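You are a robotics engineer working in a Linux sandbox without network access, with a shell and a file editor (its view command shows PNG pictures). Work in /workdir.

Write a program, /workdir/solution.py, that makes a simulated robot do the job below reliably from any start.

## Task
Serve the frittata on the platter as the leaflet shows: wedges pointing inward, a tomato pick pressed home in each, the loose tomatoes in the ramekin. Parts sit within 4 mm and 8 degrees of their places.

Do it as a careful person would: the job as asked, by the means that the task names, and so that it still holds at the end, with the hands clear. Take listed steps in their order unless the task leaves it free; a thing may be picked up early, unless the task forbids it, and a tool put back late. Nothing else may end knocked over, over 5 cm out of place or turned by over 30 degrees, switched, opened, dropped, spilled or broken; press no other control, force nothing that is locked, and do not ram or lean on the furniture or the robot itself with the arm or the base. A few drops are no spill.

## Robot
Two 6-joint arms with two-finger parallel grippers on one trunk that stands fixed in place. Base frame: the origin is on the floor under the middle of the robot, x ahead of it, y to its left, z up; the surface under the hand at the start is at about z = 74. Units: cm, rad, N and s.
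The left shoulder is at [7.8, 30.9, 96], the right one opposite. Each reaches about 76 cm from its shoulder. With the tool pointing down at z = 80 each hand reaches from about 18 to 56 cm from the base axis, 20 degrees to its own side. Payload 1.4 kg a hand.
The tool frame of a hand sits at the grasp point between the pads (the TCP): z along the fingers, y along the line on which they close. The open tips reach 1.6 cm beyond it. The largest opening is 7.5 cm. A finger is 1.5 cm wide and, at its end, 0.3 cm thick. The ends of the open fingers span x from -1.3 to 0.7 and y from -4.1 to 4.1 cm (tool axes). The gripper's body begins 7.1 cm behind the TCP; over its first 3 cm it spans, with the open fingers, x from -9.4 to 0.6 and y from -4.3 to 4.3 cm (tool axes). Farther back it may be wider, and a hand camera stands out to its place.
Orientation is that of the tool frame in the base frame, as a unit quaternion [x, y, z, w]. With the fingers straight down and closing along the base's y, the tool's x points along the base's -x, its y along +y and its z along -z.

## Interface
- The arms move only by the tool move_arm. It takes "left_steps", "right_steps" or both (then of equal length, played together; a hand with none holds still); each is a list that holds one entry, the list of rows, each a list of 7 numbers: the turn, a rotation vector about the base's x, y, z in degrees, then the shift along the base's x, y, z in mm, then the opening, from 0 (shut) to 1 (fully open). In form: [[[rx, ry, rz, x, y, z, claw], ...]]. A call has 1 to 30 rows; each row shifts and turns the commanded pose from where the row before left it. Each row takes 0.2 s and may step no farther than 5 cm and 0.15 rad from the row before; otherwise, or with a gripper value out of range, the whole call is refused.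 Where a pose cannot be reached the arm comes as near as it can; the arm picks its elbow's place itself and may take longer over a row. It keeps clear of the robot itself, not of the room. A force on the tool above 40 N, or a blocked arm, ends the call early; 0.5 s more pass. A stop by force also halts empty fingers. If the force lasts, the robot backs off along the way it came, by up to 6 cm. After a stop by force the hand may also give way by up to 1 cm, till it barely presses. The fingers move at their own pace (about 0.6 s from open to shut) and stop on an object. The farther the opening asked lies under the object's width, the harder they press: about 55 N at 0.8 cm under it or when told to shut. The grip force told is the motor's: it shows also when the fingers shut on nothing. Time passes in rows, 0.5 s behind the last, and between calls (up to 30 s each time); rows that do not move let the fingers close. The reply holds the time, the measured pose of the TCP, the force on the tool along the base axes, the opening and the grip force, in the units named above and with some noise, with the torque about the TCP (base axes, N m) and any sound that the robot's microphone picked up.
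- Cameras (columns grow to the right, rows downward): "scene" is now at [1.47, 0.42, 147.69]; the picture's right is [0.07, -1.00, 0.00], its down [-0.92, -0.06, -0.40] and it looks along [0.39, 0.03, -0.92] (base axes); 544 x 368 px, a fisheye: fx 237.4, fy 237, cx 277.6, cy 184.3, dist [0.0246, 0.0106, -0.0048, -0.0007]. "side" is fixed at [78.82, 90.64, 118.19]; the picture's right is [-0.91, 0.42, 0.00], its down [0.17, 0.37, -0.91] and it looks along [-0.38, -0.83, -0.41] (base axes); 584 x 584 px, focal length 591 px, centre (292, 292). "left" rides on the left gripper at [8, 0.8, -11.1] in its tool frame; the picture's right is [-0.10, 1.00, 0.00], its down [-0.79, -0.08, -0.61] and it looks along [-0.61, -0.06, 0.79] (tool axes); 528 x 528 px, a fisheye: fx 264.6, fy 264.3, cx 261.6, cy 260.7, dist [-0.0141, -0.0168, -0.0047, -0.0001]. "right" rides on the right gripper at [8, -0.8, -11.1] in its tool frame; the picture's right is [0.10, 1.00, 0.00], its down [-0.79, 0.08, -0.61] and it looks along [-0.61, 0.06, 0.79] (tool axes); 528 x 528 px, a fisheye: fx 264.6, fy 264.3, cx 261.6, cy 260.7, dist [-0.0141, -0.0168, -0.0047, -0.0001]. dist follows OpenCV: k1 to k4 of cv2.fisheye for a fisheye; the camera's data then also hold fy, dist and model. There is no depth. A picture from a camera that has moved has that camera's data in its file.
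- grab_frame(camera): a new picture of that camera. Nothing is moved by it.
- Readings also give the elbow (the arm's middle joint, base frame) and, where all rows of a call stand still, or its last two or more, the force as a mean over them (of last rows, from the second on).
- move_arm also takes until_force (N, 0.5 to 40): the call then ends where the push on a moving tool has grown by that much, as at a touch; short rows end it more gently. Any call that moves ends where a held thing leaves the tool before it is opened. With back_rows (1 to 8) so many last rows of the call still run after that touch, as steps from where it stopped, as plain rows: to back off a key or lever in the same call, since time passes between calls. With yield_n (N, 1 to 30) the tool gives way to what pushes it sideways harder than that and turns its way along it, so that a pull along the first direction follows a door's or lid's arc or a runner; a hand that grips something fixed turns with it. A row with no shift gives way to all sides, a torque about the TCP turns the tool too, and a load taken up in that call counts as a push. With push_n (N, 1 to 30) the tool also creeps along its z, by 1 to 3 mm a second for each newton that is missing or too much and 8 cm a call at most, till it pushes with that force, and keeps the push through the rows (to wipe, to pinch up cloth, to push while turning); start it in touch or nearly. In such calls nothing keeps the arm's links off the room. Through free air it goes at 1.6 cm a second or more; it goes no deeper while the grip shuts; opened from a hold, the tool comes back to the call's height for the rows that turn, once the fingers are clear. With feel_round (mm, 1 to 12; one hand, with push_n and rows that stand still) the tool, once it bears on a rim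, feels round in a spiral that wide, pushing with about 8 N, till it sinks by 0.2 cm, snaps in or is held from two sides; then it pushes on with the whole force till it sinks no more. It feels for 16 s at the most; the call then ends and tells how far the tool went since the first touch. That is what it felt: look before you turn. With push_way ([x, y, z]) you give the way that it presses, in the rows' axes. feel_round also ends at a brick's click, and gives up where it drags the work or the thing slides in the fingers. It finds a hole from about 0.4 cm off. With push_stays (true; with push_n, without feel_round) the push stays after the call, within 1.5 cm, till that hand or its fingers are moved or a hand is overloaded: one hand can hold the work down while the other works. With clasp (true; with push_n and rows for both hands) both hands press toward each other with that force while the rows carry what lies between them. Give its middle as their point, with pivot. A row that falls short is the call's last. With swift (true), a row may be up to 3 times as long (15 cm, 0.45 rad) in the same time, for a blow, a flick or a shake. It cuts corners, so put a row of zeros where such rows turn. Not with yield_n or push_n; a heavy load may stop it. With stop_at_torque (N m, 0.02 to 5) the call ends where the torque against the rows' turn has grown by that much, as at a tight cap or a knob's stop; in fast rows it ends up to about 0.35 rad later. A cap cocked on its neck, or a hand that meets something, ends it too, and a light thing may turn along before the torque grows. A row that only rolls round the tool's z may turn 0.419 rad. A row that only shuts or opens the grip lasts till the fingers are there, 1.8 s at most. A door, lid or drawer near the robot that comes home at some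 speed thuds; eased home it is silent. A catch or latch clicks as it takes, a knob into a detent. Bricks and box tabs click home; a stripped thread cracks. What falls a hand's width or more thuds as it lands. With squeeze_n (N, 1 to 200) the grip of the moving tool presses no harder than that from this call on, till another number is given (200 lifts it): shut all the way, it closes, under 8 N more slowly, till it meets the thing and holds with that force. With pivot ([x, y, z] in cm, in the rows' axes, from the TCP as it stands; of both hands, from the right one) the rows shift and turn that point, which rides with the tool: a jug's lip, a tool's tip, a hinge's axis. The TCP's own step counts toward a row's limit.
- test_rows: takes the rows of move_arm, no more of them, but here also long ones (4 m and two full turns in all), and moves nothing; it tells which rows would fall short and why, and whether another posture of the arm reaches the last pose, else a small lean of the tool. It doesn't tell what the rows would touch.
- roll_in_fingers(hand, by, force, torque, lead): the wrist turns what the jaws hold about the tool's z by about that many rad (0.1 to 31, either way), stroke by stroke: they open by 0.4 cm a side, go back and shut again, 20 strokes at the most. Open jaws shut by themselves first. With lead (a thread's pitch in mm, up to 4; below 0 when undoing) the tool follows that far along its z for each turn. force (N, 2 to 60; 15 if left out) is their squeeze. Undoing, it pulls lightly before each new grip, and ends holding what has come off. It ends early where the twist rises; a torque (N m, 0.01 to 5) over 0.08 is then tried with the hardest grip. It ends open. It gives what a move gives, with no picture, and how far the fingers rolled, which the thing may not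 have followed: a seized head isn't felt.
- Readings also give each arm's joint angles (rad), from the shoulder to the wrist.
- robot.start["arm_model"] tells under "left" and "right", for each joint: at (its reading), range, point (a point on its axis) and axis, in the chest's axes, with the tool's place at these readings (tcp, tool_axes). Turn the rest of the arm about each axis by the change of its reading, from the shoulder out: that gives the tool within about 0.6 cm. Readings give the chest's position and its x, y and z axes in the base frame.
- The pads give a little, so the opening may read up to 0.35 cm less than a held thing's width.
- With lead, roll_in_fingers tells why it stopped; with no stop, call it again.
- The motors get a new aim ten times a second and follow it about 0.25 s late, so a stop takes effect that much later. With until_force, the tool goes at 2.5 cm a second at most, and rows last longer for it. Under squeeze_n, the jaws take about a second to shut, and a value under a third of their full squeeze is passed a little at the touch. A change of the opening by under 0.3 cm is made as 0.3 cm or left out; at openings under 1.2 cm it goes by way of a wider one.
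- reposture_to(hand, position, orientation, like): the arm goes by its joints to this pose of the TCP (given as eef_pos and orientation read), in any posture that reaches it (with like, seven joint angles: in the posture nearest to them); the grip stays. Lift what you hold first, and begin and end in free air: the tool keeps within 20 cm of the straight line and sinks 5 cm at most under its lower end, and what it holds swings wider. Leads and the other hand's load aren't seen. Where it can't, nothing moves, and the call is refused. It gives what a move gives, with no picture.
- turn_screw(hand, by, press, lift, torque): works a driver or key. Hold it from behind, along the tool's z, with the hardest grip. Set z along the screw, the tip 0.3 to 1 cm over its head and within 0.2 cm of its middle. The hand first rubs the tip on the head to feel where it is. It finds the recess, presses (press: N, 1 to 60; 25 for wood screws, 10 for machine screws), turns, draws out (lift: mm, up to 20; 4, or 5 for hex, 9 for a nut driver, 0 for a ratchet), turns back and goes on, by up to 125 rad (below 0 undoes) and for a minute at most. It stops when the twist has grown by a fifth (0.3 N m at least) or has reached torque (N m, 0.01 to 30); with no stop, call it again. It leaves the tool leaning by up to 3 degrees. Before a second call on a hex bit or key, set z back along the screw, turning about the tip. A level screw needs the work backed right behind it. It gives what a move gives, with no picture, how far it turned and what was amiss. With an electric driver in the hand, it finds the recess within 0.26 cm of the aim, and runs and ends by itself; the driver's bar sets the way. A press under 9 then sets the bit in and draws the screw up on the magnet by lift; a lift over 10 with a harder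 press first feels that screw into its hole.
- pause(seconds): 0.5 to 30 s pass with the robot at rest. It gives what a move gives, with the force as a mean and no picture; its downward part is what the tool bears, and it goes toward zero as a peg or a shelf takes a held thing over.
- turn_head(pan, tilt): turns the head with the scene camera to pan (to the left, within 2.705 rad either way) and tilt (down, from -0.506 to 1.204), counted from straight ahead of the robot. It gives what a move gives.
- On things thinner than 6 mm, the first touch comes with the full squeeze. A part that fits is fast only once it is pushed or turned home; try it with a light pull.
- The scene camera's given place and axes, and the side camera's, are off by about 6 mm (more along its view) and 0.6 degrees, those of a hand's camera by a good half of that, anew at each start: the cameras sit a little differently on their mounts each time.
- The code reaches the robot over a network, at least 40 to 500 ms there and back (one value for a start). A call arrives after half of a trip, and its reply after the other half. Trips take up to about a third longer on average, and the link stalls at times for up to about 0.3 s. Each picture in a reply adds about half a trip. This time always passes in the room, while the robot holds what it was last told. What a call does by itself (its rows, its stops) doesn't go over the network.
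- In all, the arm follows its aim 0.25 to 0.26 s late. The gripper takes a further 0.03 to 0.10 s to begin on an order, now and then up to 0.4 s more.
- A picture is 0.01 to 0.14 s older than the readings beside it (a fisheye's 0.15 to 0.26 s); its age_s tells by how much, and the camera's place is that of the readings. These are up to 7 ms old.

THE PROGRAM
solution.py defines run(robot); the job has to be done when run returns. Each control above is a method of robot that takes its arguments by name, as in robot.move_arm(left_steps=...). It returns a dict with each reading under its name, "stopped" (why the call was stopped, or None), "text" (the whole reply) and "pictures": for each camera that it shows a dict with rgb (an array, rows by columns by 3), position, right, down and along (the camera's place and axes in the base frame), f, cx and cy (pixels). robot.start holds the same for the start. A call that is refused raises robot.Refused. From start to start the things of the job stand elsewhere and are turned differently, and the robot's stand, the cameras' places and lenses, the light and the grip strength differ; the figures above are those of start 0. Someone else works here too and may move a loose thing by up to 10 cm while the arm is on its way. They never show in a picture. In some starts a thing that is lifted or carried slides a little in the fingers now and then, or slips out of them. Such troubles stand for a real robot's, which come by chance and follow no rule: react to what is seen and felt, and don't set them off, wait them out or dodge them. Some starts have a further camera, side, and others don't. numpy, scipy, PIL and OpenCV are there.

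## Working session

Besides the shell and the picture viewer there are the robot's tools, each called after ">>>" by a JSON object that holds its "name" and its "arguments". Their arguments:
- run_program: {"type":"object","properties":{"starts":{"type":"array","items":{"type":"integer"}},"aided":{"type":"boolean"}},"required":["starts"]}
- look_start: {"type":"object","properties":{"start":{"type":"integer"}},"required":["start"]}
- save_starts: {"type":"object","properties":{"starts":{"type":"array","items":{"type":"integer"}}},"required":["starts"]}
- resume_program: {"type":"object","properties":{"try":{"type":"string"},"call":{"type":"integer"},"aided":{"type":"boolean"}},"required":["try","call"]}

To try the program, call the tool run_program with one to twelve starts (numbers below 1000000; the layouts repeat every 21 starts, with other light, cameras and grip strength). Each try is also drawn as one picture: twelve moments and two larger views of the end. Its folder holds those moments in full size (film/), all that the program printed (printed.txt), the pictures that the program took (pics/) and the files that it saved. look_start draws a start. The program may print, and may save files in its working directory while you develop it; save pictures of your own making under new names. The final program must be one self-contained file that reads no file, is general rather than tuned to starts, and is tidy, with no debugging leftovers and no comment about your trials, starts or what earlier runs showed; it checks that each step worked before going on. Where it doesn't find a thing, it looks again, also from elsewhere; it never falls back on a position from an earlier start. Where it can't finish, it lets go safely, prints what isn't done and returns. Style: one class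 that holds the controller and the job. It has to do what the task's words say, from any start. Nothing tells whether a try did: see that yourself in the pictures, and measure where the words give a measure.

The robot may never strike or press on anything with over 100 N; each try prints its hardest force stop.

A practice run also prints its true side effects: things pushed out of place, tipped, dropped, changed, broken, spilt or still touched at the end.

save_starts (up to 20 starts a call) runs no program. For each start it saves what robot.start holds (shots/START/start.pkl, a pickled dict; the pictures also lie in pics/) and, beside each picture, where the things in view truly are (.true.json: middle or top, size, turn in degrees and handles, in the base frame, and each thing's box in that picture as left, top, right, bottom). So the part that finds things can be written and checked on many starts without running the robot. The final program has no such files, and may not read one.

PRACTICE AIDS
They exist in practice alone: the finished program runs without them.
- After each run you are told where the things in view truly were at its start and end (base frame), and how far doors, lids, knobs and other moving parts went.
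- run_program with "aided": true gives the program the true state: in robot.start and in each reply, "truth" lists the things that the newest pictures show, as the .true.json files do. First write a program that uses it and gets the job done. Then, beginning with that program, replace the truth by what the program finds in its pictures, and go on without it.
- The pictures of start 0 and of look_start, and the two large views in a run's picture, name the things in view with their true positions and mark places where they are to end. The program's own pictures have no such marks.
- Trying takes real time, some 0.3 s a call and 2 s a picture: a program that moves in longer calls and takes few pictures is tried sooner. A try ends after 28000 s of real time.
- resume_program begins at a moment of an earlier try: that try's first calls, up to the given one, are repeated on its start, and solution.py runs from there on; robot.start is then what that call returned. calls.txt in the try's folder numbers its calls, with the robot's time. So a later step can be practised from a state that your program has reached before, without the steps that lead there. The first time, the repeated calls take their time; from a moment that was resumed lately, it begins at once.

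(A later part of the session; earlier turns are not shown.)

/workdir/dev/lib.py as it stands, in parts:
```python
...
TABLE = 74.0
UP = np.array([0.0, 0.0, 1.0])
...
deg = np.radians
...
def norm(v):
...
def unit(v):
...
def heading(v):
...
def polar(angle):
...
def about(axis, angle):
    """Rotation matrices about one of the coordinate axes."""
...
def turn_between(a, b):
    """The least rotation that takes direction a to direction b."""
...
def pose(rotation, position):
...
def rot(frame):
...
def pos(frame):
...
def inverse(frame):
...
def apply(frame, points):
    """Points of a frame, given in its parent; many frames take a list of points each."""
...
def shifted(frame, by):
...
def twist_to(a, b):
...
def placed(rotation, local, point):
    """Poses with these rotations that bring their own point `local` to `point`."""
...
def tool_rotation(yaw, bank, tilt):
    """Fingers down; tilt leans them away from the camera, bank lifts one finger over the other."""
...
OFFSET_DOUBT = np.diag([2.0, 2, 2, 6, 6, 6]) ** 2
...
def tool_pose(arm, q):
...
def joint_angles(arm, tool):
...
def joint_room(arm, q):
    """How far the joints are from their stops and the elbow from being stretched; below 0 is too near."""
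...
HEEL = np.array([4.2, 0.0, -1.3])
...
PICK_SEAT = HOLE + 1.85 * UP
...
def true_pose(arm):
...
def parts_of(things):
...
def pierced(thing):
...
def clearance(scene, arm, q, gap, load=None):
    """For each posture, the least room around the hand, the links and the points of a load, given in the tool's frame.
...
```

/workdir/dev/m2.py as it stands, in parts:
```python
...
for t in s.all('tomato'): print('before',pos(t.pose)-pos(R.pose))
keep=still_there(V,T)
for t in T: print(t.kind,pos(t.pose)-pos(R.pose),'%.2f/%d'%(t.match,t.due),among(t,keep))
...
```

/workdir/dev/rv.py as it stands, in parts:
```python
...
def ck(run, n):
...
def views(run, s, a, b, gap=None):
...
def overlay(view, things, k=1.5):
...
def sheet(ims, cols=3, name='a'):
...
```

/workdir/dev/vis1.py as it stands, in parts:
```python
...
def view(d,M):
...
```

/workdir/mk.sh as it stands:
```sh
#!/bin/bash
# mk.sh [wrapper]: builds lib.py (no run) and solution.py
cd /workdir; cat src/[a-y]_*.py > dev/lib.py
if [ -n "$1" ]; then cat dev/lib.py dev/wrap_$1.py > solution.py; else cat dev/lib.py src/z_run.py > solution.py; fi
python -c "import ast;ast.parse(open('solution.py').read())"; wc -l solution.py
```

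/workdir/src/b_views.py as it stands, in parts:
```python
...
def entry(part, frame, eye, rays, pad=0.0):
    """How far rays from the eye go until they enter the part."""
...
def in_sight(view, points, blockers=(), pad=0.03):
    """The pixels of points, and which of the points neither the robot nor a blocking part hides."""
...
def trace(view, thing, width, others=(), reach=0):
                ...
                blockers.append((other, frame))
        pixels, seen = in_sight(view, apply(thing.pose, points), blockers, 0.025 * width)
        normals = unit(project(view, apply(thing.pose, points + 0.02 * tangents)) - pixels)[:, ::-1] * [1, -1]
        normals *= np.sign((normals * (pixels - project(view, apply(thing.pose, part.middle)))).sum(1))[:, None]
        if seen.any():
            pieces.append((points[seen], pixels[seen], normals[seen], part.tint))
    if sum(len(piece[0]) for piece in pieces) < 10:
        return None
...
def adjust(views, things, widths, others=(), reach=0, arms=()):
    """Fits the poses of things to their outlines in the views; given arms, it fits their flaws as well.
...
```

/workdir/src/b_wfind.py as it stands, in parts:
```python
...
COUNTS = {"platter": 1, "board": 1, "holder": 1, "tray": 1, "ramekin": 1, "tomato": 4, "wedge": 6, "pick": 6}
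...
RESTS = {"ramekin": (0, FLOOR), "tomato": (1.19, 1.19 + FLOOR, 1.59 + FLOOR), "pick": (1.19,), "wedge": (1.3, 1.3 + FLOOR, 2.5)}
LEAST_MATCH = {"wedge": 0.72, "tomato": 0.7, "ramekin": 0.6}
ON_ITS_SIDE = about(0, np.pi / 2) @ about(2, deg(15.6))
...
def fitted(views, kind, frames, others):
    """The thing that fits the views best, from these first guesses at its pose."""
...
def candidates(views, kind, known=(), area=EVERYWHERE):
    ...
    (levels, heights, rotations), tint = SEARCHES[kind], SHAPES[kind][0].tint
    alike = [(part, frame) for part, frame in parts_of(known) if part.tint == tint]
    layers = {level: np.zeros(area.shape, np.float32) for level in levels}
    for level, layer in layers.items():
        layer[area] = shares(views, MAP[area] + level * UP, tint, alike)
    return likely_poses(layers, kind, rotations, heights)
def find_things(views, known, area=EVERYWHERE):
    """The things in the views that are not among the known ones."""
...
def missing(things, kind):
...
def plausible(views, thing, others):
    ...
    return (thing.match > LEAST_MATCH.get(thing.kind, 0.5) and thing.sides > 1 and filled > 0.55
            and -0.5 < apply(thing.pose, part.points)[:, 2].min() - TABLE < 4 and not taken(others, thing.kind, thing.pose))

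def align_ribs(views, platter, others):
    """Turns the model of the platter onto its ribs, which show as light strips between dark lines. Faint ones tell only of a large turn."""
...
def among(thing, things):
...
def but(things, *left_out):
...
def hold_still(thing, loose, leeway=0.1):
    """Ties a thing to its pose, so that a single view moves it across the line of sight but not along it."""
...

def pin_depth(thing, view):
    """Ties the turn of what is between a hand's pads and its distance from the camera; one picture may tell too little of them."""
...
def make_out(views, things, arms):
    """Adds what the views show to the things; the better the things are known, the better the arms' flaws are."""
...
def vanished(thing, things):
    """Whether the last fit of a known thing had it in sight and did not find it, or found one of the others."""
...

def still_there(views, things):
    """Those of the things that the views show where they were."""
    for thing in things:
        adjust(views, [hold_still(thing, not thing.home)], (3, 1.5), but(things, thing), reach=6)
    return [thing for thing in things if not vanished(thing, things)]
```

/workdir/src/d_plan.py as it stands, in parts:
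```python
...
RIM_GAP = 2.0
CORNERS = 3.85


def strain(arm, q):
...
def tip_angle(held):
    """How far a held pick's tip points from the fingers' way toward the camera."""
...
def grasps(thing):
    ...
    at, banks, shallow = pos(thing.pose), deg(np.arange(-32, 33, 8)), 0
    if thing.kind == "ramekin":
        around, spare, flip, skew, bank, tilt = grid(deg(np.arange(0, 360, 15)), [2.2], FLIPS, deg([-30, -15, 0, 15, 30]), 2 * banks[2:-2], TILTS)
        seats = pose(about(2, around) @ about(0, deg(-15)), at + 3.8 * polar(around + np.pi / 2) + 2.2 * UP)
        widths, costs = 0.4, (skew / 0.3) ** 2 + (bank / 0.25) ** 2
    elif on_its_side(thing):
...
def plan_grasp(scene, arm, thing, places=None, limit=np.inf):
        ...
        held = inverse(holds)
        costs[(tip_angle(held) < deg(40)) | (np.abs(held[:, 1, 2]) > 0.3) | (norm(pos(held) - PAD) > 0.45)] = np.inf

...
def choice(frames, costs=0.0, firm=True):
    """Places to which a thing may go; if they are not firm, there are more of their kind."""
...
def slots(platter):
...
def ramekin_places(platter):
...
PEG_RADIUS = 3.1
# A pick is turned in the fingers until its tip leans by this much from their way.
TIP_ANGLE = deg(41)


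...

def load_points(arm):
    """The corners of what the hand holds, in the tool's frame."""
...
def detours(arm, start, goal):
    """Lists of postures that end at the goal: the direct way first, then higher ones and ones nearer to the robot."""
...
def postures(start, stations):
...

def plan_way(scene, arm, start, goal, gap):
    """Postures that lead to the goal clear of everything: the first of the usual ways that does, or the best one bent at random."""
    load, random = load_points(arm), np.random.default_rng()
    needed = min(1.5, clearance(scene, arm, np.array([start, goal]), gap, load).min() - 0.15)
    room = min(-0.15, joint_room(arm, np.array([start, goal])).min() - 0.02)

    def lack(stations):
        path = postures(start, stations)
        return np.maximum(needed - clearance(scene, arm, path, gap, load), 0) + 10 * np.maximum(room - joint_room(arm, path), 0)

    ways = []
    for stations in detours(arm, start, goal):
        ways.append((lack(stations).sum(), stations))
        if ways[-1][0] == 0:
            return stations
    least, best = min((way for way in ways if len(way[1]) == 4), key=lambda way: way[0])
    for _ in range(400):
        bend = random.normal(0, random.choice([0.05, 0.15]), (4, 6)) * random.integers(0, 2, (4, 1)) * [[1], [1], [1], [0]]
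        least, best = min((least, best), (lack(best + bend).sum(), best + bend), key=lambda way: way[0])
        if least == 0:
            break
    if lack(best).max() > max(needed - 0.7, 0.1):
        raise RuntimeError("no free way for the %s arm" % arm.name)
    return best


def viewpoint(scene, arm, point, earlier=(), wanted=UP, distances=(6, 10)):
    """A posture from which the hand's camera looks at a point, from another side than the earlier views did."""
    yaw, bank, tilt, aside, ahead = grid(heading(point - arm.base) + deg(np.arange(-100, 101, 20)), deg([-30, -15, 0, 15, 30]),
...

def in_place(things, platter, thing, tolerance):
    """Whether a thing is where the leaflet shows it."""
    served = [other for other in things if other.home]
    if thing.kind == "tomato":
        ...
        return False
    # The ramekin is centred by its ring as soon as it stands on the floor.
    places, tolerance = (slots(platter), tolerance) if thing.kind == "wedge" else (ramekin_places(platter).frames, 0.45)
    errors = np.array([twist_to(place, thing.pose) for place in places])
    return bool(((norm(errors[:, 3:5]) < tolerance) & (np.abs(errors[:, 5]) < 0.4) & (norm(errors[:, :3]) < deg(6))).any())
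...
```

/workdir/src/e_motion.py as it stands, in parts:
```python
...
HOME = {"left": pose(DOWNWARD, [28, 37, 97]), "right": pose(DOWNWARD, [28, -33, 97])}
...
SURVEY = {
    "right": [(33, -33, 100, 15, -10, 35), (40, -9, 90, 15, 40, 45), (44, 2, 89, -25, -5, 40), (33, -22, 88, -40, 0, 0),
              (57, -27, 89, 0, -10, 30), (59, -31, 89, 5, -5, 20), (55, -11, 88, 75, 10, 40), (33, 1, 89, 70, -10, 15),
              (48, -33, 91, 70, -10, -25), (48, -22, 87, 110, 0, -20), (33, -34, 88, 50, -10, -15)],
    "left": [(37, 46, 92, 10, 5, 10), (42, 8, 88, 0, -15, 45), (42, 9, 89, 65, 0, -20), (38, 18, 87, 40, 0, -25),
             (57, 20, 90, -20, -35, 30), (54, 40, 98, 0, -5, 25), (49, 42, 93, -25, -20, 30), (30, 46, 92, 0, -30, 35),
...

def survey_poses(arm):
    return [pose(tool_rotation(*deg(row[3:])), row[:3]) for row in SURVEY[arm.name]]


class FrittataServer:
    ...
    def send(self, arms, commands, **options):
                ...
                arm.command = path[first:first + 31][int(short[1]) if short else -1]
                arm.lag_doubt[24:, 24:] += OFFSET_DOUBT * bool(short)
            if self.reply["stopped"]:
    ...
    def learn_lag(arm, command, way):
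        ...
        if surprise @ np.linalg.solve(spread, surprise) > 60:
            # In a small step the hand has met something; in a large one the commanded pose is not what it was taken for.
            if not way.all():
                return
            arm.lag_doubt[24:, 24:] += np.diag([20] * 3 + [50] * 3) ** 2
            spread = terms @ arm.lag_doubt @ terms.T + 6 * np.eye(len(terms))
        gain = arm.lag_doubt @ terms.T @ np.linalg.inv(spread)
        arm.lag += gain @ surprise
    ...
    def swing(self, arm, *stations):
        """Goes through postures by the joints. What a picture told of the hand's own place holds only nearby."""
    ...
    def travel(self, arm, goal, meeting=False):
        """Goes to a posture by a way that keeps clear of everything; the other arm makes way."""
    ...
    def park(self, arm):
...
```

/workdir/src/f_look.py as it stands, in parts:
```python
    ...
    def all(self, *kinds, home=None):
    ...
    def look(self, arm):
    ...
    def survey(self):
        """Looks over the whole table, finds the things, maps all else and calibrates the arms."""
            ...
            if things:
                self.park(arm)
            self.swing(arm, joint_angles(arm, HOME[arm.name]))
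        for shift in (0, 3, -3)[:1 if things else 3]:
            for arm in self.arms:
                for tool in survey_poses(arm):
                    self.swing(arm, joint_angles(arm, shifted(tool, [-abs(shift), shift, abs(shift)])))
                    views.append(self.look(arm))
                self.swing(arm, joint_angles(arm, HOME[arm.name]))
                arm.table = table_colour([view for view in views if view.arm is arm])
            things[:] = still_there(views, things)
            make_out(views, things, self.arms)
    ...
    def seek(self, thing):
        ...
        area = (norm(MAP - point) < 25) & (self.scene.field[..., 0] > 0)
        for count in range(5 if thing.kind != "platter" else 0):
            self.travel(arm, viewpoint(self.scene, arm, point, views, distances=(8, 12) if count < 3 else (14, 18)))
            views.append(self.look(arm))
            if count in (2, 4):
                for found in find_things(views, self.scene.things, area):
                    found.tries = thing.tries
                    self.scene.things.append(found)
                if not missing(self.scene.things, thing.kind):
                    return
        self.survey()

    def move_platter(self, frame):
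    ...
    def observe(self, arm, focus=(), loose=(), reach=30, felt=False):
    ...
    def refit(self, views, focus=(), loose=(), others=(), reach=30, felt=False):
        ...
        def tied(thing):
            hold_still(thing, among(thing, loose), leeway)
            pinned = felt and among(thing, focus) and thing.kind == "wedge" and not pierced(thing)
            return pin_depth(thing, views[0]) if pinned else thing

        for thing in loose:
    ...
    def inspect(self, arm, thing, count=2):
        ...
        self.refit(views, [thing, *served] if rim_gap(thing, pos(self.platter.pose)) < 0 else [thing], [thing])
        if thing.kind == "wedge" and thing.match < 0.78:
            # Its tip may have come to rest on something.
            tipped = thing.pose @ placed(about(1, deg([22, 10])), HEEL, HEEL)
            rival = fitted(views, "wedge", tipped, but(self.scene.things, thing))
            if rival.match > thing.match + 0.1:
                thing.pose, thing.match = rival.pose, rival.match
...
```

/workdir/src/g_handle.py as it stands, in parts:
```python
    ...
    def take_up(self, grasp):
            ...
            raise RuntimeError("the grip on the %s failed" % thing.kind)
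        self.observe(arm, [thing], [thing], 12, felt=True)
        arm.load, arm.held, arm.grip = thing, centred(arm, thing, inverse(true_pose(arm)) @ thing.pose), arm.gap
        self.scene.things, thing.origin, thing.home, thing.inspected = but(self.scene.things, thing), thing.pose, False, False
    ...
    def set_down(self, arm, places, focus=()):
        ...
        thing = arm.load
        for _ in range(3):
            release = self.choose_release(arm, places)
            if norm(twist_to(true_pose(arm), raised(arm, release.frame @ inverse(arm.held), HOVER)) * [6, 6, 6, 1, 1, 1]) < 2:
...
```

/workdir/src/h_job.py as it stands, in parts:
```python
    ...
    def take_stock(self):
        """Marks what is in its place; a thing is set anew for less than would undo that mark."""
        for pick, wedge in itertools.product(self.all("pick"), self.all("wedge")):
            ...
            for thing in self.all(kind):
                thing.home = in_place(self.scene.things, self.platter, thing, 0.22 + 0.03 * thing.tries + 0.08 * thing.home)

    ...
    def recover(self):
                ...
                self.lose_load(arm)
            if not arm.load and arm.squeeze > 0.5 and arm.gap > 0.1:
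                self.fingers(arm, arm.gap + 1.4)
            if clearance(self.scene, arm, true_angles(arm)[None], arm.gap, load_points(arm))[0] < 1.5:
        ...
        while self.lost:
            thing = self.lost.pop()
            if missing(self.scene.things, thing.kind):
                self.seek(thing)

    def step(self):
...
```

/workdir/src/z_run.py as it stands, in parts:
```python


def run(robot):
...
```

```bash
cd /workdir; cat sub.py; python - <<'E'
from sub import sub
# same-tint background
sub('src/b_views.py',
'''        pixels, seen = in_sight(view, apply(thing.pose, points), blockers, 0.025 * width)
''','''        pixels, seen = in_sight(view, apply(thing.pose, points), blockers, 0.025 * width)
        for other, frame in blockers:
            # No edge shows against a background of the same tint.
            if other.tint == part.tint and not part.hollow:
                seen &= np.isinf(entry(other, frame, pos(view.eye), unit(apply(thing.pose, points) - pos(view.eye)), 0.025 * width))
''')
sub('src/b_wfind.py',
'''    alike = [(part, frame) for part, frame in parts_of(known) if part.tint == tint]
''','''    blockers = [(part, frame) for part, frame in parts_of(known) if part.tint in (tint, "blue")]
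''','tint, alike)','tint, blockers)',
'''def still_there(views, things):
    """Those of the things that the views show where they were."""
    for thing in things:
        adjust(views, [hold_still(thing, not thing.home)], (3, 1.5), but(things, thing), reach=6)
''','''def still_there(views, things, arms):
    """Those of the things that the views show where they were."""
    if things:
        adjust(views, [hold_still(thing, False) for thing in things], (3, 1.5), arms=arms)
    for thing in things:
        adjust(views, [hold_still(thing, thing.kind == "tomato" or not thing.home)], (3, 1.5), but(things, thing), reach=6)
''')
sub('src/f_look.py','still_there(views, things)','still_there(views, things, self.arms)')
E
./mk.sh dev; cd dev; sed -i 's/still_there(V,T)/still_there(V,T,s.arms)/' m2.py; python m2.py 050_start19 443 457 503;  python m2.py 050_start5 720 732 779
```

```text
def sub(p,*pairs):
    p='/workdir/'+p; s=open(p).read()
    for a,b in zip(pairs[::2],pairs[1::2]):
        assert a in s,(p,a); s=s.replace(a,b)
    open(p,'w').write(s)
2459 solution.py
[459, 461, 463, 465, 467, 469, 471, 473, 475, 477, 479, 482, 484, 486, 488, 490, 492, 494, 496, 498, 500, 502]
before [0.07 1.71 1.64]
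before [ 1.91 -0.08  1.64]
before [-1.34 -0.31  1.64]
before [ 0.21 -1.85  1.64]
platter [-0.06 -0.07 -0.71] 0.73/1580 True
board [ 9.18 27.94 -0.74] 0.91/1215 True
holder [ 10.32 -26.74  -0.75] 0.81/1815 True
tray [  0.01 -28.16  -0.67] 0.65/1386 True
pick [ 21.89 -20.28   0.44] 0.80/1171 True
pick [-19.52 -19.88   0.49] 0.87/465 True
pick [-13.22 -42.75   0.48] 0.83/390 True
pick [  2.46 -35.92   1.05] 0.84/522 True
wedge [11.12 46.35  0.92] 0.85/859 True
pick [  7.14 -43.13   0.44] 0.67/763 True
pick [ -9.07 -27.33   0.46] 0.80/550 True
ramekin [0. 0. 0.] 0.81/905 True
tomato [0.01 2.21 1.71] 0.84/297 True
tomato [1.72 0.02 1.74] 0.82/367 True
tomato [-1.77 -0.22  1.71] 0.58/253 True
tomato [ 0.11 -2.04  1.7 ] 0.71/278 True
wedge [ 7.91 -3.95  1.31] 0.87/1403 True
wedge [ 0.44 -8.97  1.35] 0.90/1276 True
wedge [7.34 5.14 1.3 ] 0.93/1198 True
7.721737384796143
[0.38 2.48 1.28] [-0.03  2.19  1.83] 0.73/403 10 0.95 True
[ 0.38 -2.32  1.28] [ 0.04 -2.02  1.83] 0.64/410 11 0.91 False
[-0.02  2.08  2.08] [1.67 0.02 1.84] 0.76/475 14 0.95 True
[  2.78 -35.52   3.68] [  2.52 -35.84   1.12] 1.00/47 3 0.00 False
[  6.78 -42.72   2.88] [  6.97 -43.04   1.15] 0.26/215 2 0.33 False
[-0.02 -2.32  2.08] [ 0.04 -2.02  1.84] 0.64/411 11 0.91 False
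[-13.22 -42.72   2.88] [-13.17 -42.72   0.7 ] 0.82/116 5 0.00 False
[-19.22 -20.32   2.88] [-19.54 -19.85   0.69] 0.97/61 4 0.00 False
[736, 738, 740, 742, 744, 746, 748, 750, 752, 754, 756, 759, 761, 763, 765, 767, 769, 771, 773, 775, 777, 779]
before [0.33 1.77 1.64]
before [ 0.21 -1.89  1.63]
before [-1.66 -0.26  1.63]
before [ 2.03 -0.52  1.63]
platter [ 0.06  0.08 -0.76] 0.86/1500 True
board [11.37 28.95 -0.76] 0.85/1329 True
holder [ 11.53 -25.65  -0.8 ] 0.82/1451 True
tray [  1.48 -27.61  -0.71] 0.57/1211 True
pick [  6.05 -16.73   0.43] 0.86/845 True
ramekin [0. 0. 0.] 0.73/925 True
tomato [1.09 2.05 1.66] 0.54/302 True
tomato [ 0.68 -0.44  1.63] 0.71/126 False
tomato [-1.75 -0.82  1.65] 0.63/324 True
tomato [ 0.8  -0.33  1.63] 0.86/112 False
wedge [ 8.09 -4.28  1.25] 0.74/2045 True
wedge [7.87 4.7  1.24] 0.73/2161 True
wedge [-7.88 -4.51  1.32] 0.87/1201 True
wedge [-0.67  8.93  1.22] 0.11/1750 False
wedge [-8.34  3.88  1.25] 0.75/1737 True
7.945462465286255
[-2.41  9.93  4.43] [-2.55  9.94  4.39] 0.85/481 12 0.87 False
[ 0.79 -0.47  2.03] [ 0.71 -0.39  1.73] 0.65/453 13 0.97 False
[-2.01 -0.47  2.83] [-1.76 -0.81  1.72] 0.61/381 10 0.87 False
[1.19 2.33 2.03] [ 0.66 -0.33  1.8 ] 0.61/468 10 0.97 False
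[  5.99 -17.67   2.03] [  5.49 -15.93   0.95] 0.35/306 4 0.31 False
[  5.99 -17.67   2.03] [  5.49 -15.93   0.95] 0.35/306 4 0.31 False
[14.39 41.53  4.43] [14.32 40.88  5.13] 0.11/322 0 0.32 False
[34.79 12.33  4.43] [34.38 12.6   3.37] 0.63/555 12 0.25 False
```

```bash
cd /workdir; python - <<'E'
from sub import sub
sub('src/b_wfind.py',
'''"tomato": 0.7, "ramekin"''','''"tomato": 0.55, "ramekin"''',
'.min() - TABLE < 4 and','.min() - TABLE < (5.5 if thing.kind == "pick" else 4)\n            and',
'''    for thing in things:
        adjust(views, [hold_still(thing, thing.kind == "tomato" or not thing.home)], (3, 1.5), but(things, thing), reach=6)
    return [thing for thing in things if not vanished(thing, things)]
''','''    for thing in things:
        adjust(views, [hold_still(thing, thing.kind == "tomato" or not thing.home)], (3, 1.5), but(things, thing), reach=6)
        if vanished(thing, things):
            things = but(things, thing)
    return things
''')
E
./mk.sh dev; cd dev; cat > m4.py <<'E'
from rv import *
import time
run,c,a,b=sys.argv[1],*map(int,sys.argv[2:5])
s=ck(run,c); V=views(run,s,a,b); T=s.scene.things
if len(sys.argv)>5: T[:]=[t for t in T if t.kind not in sys.argv[5:]]
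t0=time.time()
old=list(T); T[:]=still_there(V,T,s.arms); print('dropped',[(t.kind,pos(t.pose)) for t in but(old,*T)])
make_out(V,T,s.arms); s.platter=s.all('platter')[0]; b=s.platter.pose; align_ribs(V,s.platter,but(T,s.platter)); print('ribs',twist_to(b,s.platter.pose)[2]*57.3, np.degrees(heading(s.platter.pose[:3,0])))
for t in T: print(t.kind,pos(t.pose),'%.2f/%d'%(t.match,t.due),'' if among(t,old) else 'NEW','P'*pierced(t), '%.0f'%np.degrees(np.arccos(t.pose[2,2])))
for p in s.all('pick'): print(min((pos(p.pose)-apply(w.pose,PICK_SEAT) for w in s.all('wedge')),key=norm))
print(time.time()-t0,{k:missing(T,k) for k in COUNTS})
sheet([overlay(v,T,1.2) for v in V[::4]])
E
python m4.py 050_start5 720 781 828; python m4.py 050_start5 720 781 828 wedge tomato | tail -30
```

```text
2462 solution.py
dropped [('tomato', array([43.09,  0.8 , 76.4 ]))]
ribs 0.23172462442772643 0.5692337211258391
platter [42.46  1.34 74.03] 0.85/1512   0
board [53.74 30.18 74.01] 0.82/1332   0
holder [ 53.96 -24.39  73.95] 0.79/1452   0
tray [ 43.88 -26.32  74.08] 0.62/1247   0
pick [ 48.46 -15.47  75.19] 0.88/841   99
ramekin [42.41  1.26 74.78] 0.78/914   0
tomato [43.48  3.29 76.45] 0.54/312   23
tomato [40.65  0.43 76.43] 0.64/340   33
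tomato [43.14  0.85 76.44] 0.72/355   16
wedge [50.48 -3.02 76.03] 0.75/2060  P 0
wedge [50.27  5.97 76.02] 0.73/2179  P 0
wedge [34.53 -3.25 76.1 ] 0.88/1187   0
wedge [40.66 10.45 76.1 ] 0.62/1752  P 0
wedge [34.08  5.07 76.07] 0.78/1744  P 0
[ -3.19 -11.76  -3.99]
64.4311134815216 {'platter': 0, 'board': 0, 'holder': 0, 'tray': 0, 'ramekin': 0, 'tomato': 1, 'wedge': 1, 'pick': 1}
dropped []
ribs 0.22145973590223514 0.5611220027907005
platter [42.46  1.35 74.02] 0.84/1529   0
board [53.74 30.2  74.01] 0.82/1341   0
holder [ 53.95 -24.38  73.95] 0.79/1459   0
tray [ 43.87 -26.32  74.08] 0.63/1249   0
pick [ 48.45 -15.47  75.19] 0.87/847   99
ramekin [42.4   1.27 74.77] 0.78/917   0
wedge [34.52 -3.25 76.09] 0.89/1183 NEW  0
pick [51.45  6.69 79.11] 0.65/900 NEW  13
pick [33.06  6.   79.17] 0.78/604 NEW  2
pick [51.67 -3.73 79.11] 0.74/666 NEW  2
pick [40.56 11.84 79.19] 0.61/808 NEW  2
tomato [43.13  0.86 76.43] 0.72/348 NEW  0
tomato [40.65  0.43 76.42] 0.63/335 NEW  0
wedge [50.24  5.96 76.04] 0.81/1178 NEW  0
wedge [50.45 -3.   76.05] 0.81/1135 NEW  0
wedge [34.09  5.05 76.09] 0.83/984 NEW  0
tomato [43.47  3.28 76.45] 0.56/310 NEW  0
[ -3.17 -11.79  -4.01]
[ 0.06  0.04 -0.08]
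[-0.03  0.04 -0.06]
[ 0.04 -0.05 -0.09]
[ 7.48  5.88 -0.04]
155.57553625106812 {'platter': 0, 'board': 0, 'holder': 0, 'tray': 0, 'ramekin': 0, 'tomato': 1, 'wedge': 2, 'pick': 1}
```

View /workdir/v/a.png

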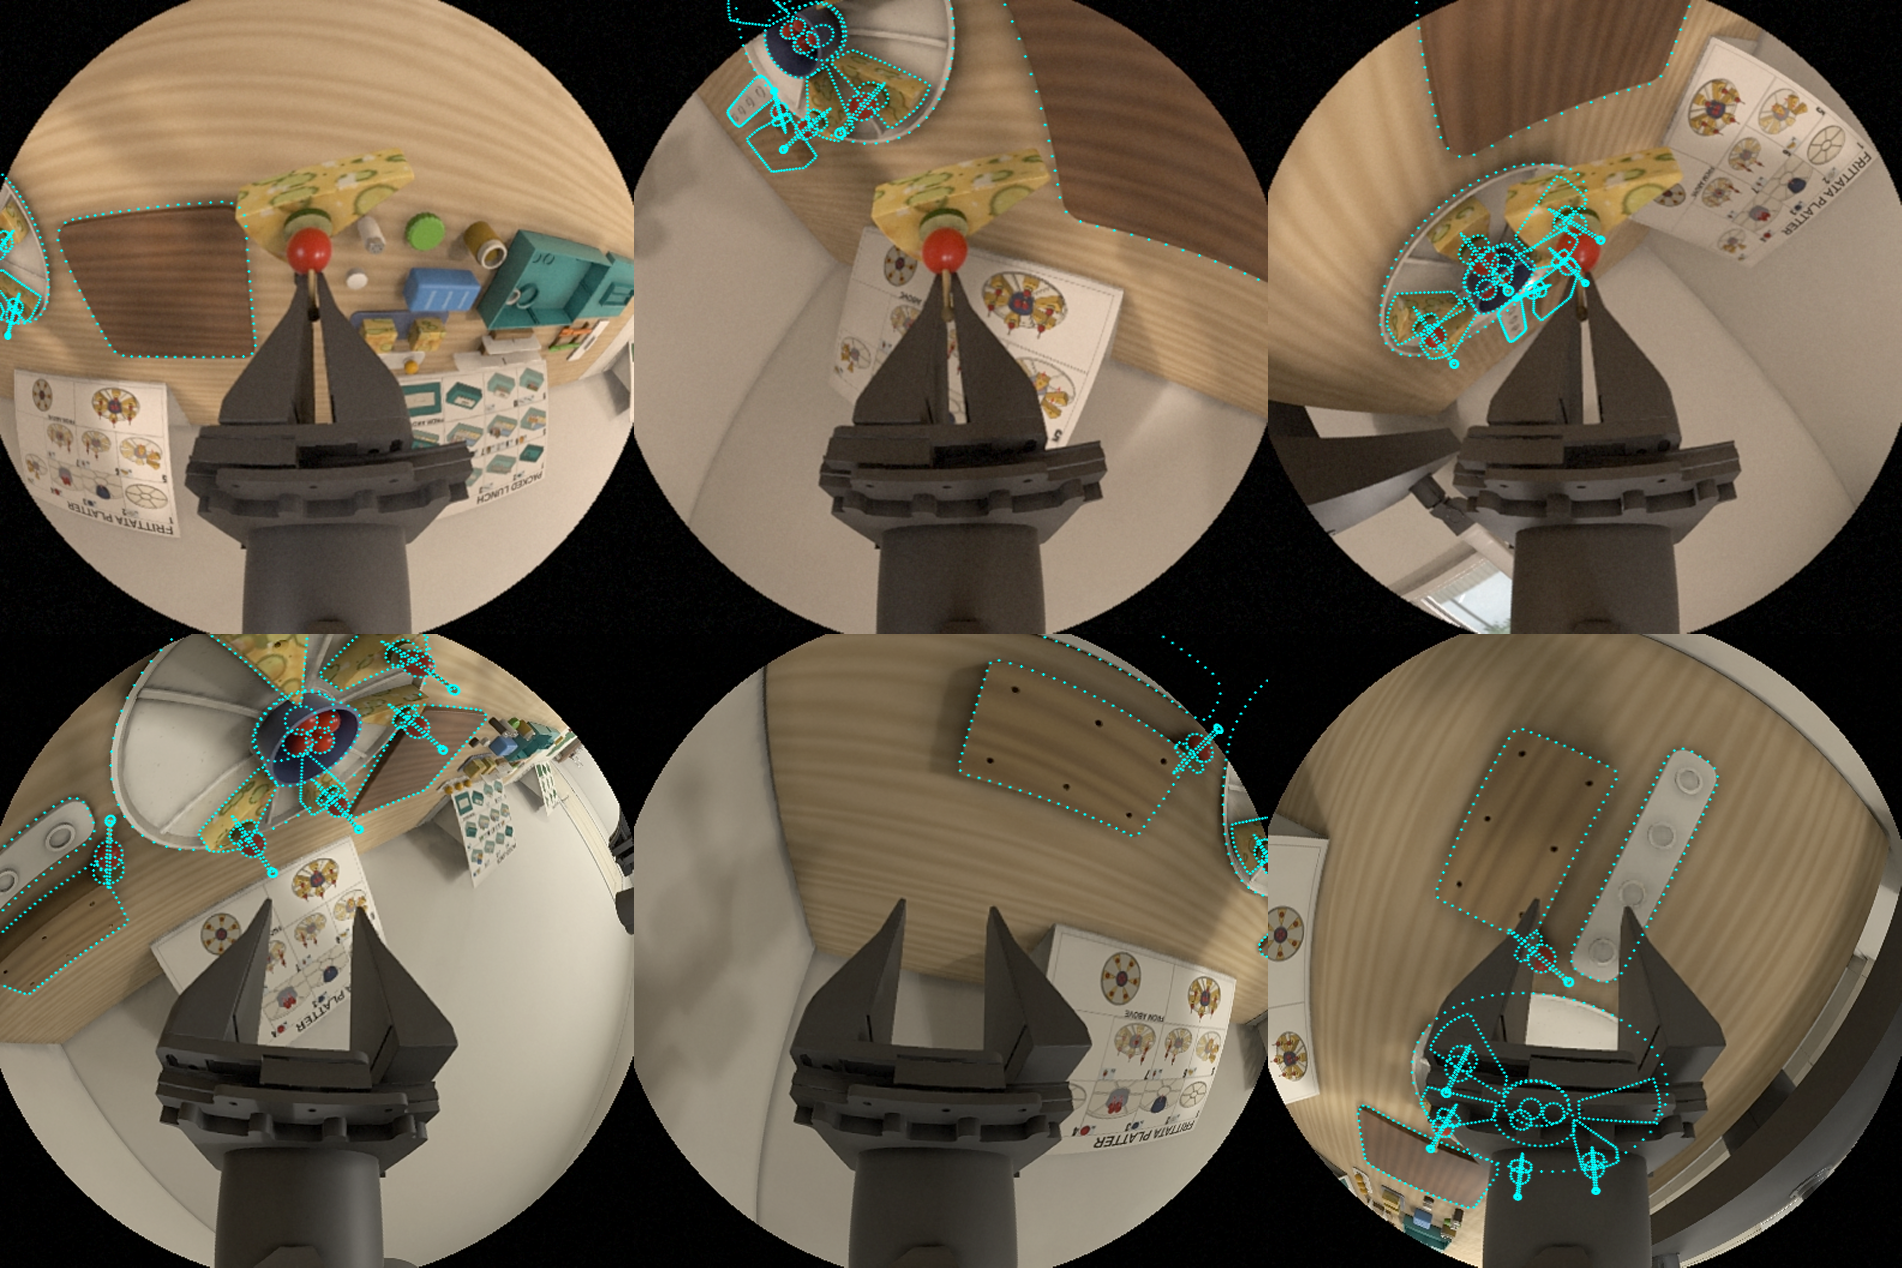

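```bash
cd /workdir; python - <<'E'
from sub import sub
# ---- plan_way
s=open('src/d_plan.py').read()
a=s.index('def plan_way('); b=s.index('def viewpoint(')
s=s[:a]+'''def plan_way(scene, arm, start, goal, gap):
    """Postures that lead to the goal clear of everything: the first of the usual ways that does, or the best one bent at random."""
    load, random, ends = load_points(arm), np.random.default_rng(), np.array([start, goal])
    at_ends, room = clearance(scene, arm, ends, gap, load) - 0.15, min(-0.15, joint_room(arm, ends).min() - 0.02)

    def lack(stations, wanted=2.0, slope=0.3):
        """By how much each posture falls short of the wanted clearance, which is less near a crowded end."""
        path = postures(start, stations)
        needed = (at_ends + slope * norm(pos(tool_pose(arm, path))[:, None] - pos(tool_pose(arm, ends)))).min(1).clip(None, wanted)
        return np.maximum(needed - clearance(scene, arm, path, gap, load), 0) + 10 * np.maximum(room - joint_room(arm, path), 0)

    ways = []
    for stations in detours(arm, start, goal):
        ways.append((norm(lack(stations)), stations))
        if ways[-1][0] == 0:
            return stations
    least, best = min((way for way in ways if len(way[1]) == 4), key=lambda way: way[0])
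    for _ in range(400):
        bend = random.normal(0, random.choice([0.05, 0.15]), (4, 6)) * random.integers(0, 2, (4, 1)) * [[1], [1], [1], [0]]
        least, best = min((least, best), (norm(lack(best + bend)), best + bend), key=lambda way: way[0])
        if least < 0.2:
            break
    if lack(best, 0.8, 0.05).max() > 0.1:
        raise RuntimeError("no free way for the %s arm" % arm.name)
    return best


'''+s[b:]
open('src/d_plan.py','w').write(s)
sub('src/d_plan.py',
'''costs[(tip_angle(held) < deg(40)) | (np.abs''','''costs[(tip_angle(held) < deg(40)) | (tip_angle(held) > MOST_TIP_ANGLE - deg(8)) | (np.abs''',
'''# A pick is turned in the fingers until its tip leans by this much from their way.
TIP_ANGLE = deg(41)
''','''# A pick is turned in the fingers until its tip leans by this much from their way. Beyond the most, the helping hand has no room.
TIP_ANGLE, MOST_TIP_ANGLE = deg(41), deg(132)
''',
'''def load_points(arm):''','''def squared(ramekin, tool):
    """The pose into which the pads turn a ramekin, so that its wall lies flat between them."""
    pad, closing = apply(tool, PAD), tool[:3, 1]
    normal = rot(ramekin.pose) @ (polar(heading(apply(inverse(ramekin.pose), pad))) - np.tan(FLARE) * UP)
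    return placed(turn_between(normal, closing * np.sign(closing @ normal)), pad, pad) @ ramekin.pose


def load_points(arm):''',
'about(0, deg(-15)), at + 3.8','about(0, -FLARE), at + 3.8',
'CORNERS = 3.85\n','CORNERS = 3.85\nFLARE = deg(15)\n')
# ---- lag, survey poses
sub('src/e_motion.py',
'''            # In a small step the hand has met something; in a large one the commanded pose is not what it was taken for.
            if not way.all():
                return
            arm.lag_doubt[24:, 24:] += np.diag([20] * 3 + [50] * 3) ** 2
            spread = terms @ arm.lag_doubt @ terms.T + 6 * np.eye(len(terms))
''','''            # The hand may have met something; if large steps keep ending so, the commanded pose is not what it was taken for.
            arm.lag_doubt[24:, 24:] += 4 * OFFSET_DOUBT * way.all()
            return
''',
'+= OFFSET_DOUBT * bool(short)','+= 25 * OFFSET_DOUBT * bool(short)',
'''def survey_poses(arm):
    return [pose(tool_rotation(*deg(row[3:])), row[:3]) for row in SURVEY[arm.name]]
''','''def survey_postures(arm, shift):
    """The postures of the survey, shifted by a vector; one that is out of reach is drawn nearer."""
    for row in SURVEY[arm.name]:
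        places = row[:3] + shift - np.outer(range(8), polar(heading(row[:3] - arm.base)))
        q = joint_angles(arm, pose(tool_rotation(*deg(row[3:])), places))
        yield q[np.argmax(joint_room(arm, q) > 0)]
''')
sub('src/f_look.py',
'''                for tool in survey_poses(arm):
                    self.swing(arm, joint_angles(arm, shifted(tool, [-abs(shift), shift, abs(shift)])))
''','''                for q in survey_postures(arm, np.array([-abs(shift), shift, abs(shift)])):
                    self.swing(arm, q)
''',
'''                self.park(arm)
            self.swing(arm, joint_angles(arm, HOME[arm.name]))
        for shift''','''                self.park(arm)
            arm.claw = 1.0
            self.swing(arm, joint_angles(arm, HOME[arm.name]))
        for shift''',
'''        for count in range(5 if thing.kind != "platter" else 0):
            self.travel(arm, viewpoint(self.scene, arm, point, views, distances=(8, 12) if count < 3 else (14, 18)))
            views.append(self.look(arm))
            if count in (2, 4):
                for found in find_things(views, self.scene.things, area):
                    found.tries = thing.tries
                    self.scene.things.append(found)
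                if not missing(self.scene.things, thing.kind):
                    return
        self.survey()
''','''        wanted, arm.claw = {thing.kind, "pick" if pierced(thing) else thing.kind}, 1.0
        for count in range(5 if thing.kind != "platter" else 0):
            self.travel(arm, viewpoint(self.scene, arm, point, views, distances=(8, 12) if count < 3 else (14, 18)))
            views.append(self.look(arm))
            for found in find_things(views, self.scene.things, area) if count in (2, 4) else []:
                found.tries = thing.tries
                self.scene.things.append(found)
                wanted.discard(found.kind)
            if not wanted:
                return
        self.survey()
''',
'''            pinned = felt and among(thing, focus) and thing.kind == "wedge" and not pierced(thing)
            return pin_depth(thing, views[0]) if pinned else thing
''','''            return pin_depth(thing, views[0]) if felt and among(thing, focus) and held_by_sides(thing, views[0].tool) else thing
''',
'''        if thing.kind == "wedge" and thing.match < 0.78:
            # Its tip may have come to rest on something.
            tipped = thing.pose @ placed(about(1, deg([22, 10])), HEEL, HEEL)
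            rival = fitted(views, "wedge", tipped, but(self.scene.things, thing))
''','''        if thing.kind in ("wedge", "ramekin") and thing.match < 0.78:
            # One end of it may have come to rest on something.
            tipped = thing.pose @ placed(about(1, deg([22, 10])), HEEL, HEEL) if thing.kind == "wedge" else [shifted(thing.pose, 0.4 * UP)]
            rival = fitted(views, thing.kind, tipped, but(self.scene.things, thing))
''')
sub('src/b_wfind.py',
'''def pin_depth(thing, view):''','''def held_by_sides(thing, tool):
    return thing.kind == "wedge" and apply(inverse(thing.pose) @ tool, PAD)[2] < PICK_SEAT[2] - 0.7


def pin_depth(thing, view):''')
sub('src/g_handle.py',
'''        self.observe(arm, [thing], [thing], 12, felt=True)
        arm.load, arm.held, arm.grip''','''        if thing.kind == "ramekin":
            thing.pose = squared(thing, true_pose(arm))
        self.observe(arm, [thing], [thing], 12, felt=True)
        arm.load, arm.held, arm.grip''',
'''        for _ in range(3):
            side = np.sign''','''        for _ in range(3 if tip_angle(arm.held) < MOST_TIP_ANGLE else 0):
            side = np.sign''')
sub('src/h_job.py',
'''            if not arm.load and arm.squeeze > 0.5 and arm.gap > 0.1:
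''','''            if not arm.load and arm.squeeze > 0.5:
''',
'''            thing = self.lost.pop()
            if missing(self.scene.things, thing.kind):
                self.seek(thing)
''','''            if missing(self.scene.things, self.lost[0].kind):
                self.seek(self.lost[0])
            del self.lost[:1]
''',
'''0.22 + 0.03 * thing.tries + 0.08 * thing.home)''','''tolerance(thing))''',
'''        """Marks what is in its place; a thing is set anew for less than would undo that mark."""''','''        """Marks what is in its place."""''')
sub('src/d_plan.py',
'''def in_place(things, platter, thing, tolerance):
    """Whether a thing is where the leaflet shows it."""
''','''def in_place(things, platter, thing):
    """Whether a thing is where the leaflet shows it; a wedge is set anew for less than would undo that."""
''',
'''    # The ramekin is centred by its ring as soon as it stands on the floor.
    places, tolerance = (slots(platter), tolerance) if thing.kind == "wedge" else (ramekin_places(platter).frames, 0.45)
''','''    # The ramekin is centred by its ring as soon as it stands on the floor, and a bare wedge is trued up when it is pierced.
    places, tolerance = ramekin_places(platter).frames, 0.45
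    if thing.kind == "wedge":
        places, tolerance = slots(platter), (0.2 if pierced(thing) else 0.26) + 0.015 * thing.tries + 0.06 * thing.home
''')
sub('src/h_job.py',', thing, tolerance(thing))',', thing)')
E
grep -n "tries" src/*.py
```

```text
src/b_wfind.py:33:    thing = Record(kind=kind, parts=SHAPES[kind], pose=frame, match=0.0, shown=0, due=0, sides=0, tries=0,
src/d_plan.py:430:        places, tolerance = slots(platter), (0.2 if pierced(thing) else 0.26) + 0.015 * thing.tries + 0.06 * thing.home
src/e_motion.py:182:    def settle(self, arm, goal, tolerance=0.12, point=PAD, tries=4, **options):
src/e_motion.py:184:        for _ in range(tries):
src/e_motion.py:196:        self.settle(arm, backed(goal, height), 0.2, tries=2)
src/f_look.py:59:                found.tries = thing.tries
src/g_handle.py:13:        arm.claw, thing.tries = grasp.gap / FULL_GAP, thing.tries + 1
src/g_handle.py:92:        arm.load.pose, arm.load.tries = true_pose(arm) @ arm.held, arm.load.tries - 1
src/g_handle.py:103:        arm.claw, thing.tries = 0.0, thing.tries + 1
src/g_handle.py:217:        arm.load, wedge.parts, wedge.home, wedge.tries = None, PIERCED_WEDGE, False, 0
src/h_job.py:10:                grasp.cost += 1.5 * thing.tries
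src/h_job.py:35:            if thing.kind in SHOVES and (grasp is None or grasp.cost > 14 + 3 * thing.tries):
src/h_job.py:58:            if thing.tries < 4:
src/h_job.py:59:                thing.tries += 1
```

```bash
cd /workdir; ls; wc -l src/*.py; cat mk.sh; cat dev/cfg.json; ls runs | tail -12
```

```text
dev
lg.sh
mk.sh
mon.sh
mon.txt
ov.py
pics
rs.sh
runs
sh.py
shots
solution.py
src
src_bak1
src_bak10
src_bak11
src_bak2
src_bak3
src_bak4
src_bak5
src_bak6
src_bak7
src_bak8
src_bak9
start0
sub.py
tk.sh
tl.py
v
   420 src/a_geometry.py
   267 src/b_views.py
   291 src/b_wfind.py
    90 src/c_room.py
   445 src/d_plan.py
   216 src/e_motion.py
   164 src/f_look.py
   231 src/g_handle.py
   213 src/h_job.py
     4 src/z_run.py
  2341 total
#!/bin/bash
# mk.sh [wrapper]: builds lib.py (no run) and solution.py
cd /workdir; cat src/[a-y]_*.py > dev/lib.py
if [ -n "$1" ]; then cat dev/lib.py dev/wrap_$1.py > solution.py; else cat dev/lib.py src/z_run.py > solution.py; fi
python -c "import ast;ast.parse(open('solution.py').read())"; wc -l solution.py
{"steps":70,"fails":10}
049_start15
049_start17
049_start2
050_start11
050_start12
050_start14
050_start19
050_start3
050_start4
050_start5
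050_start6
050_start7
```

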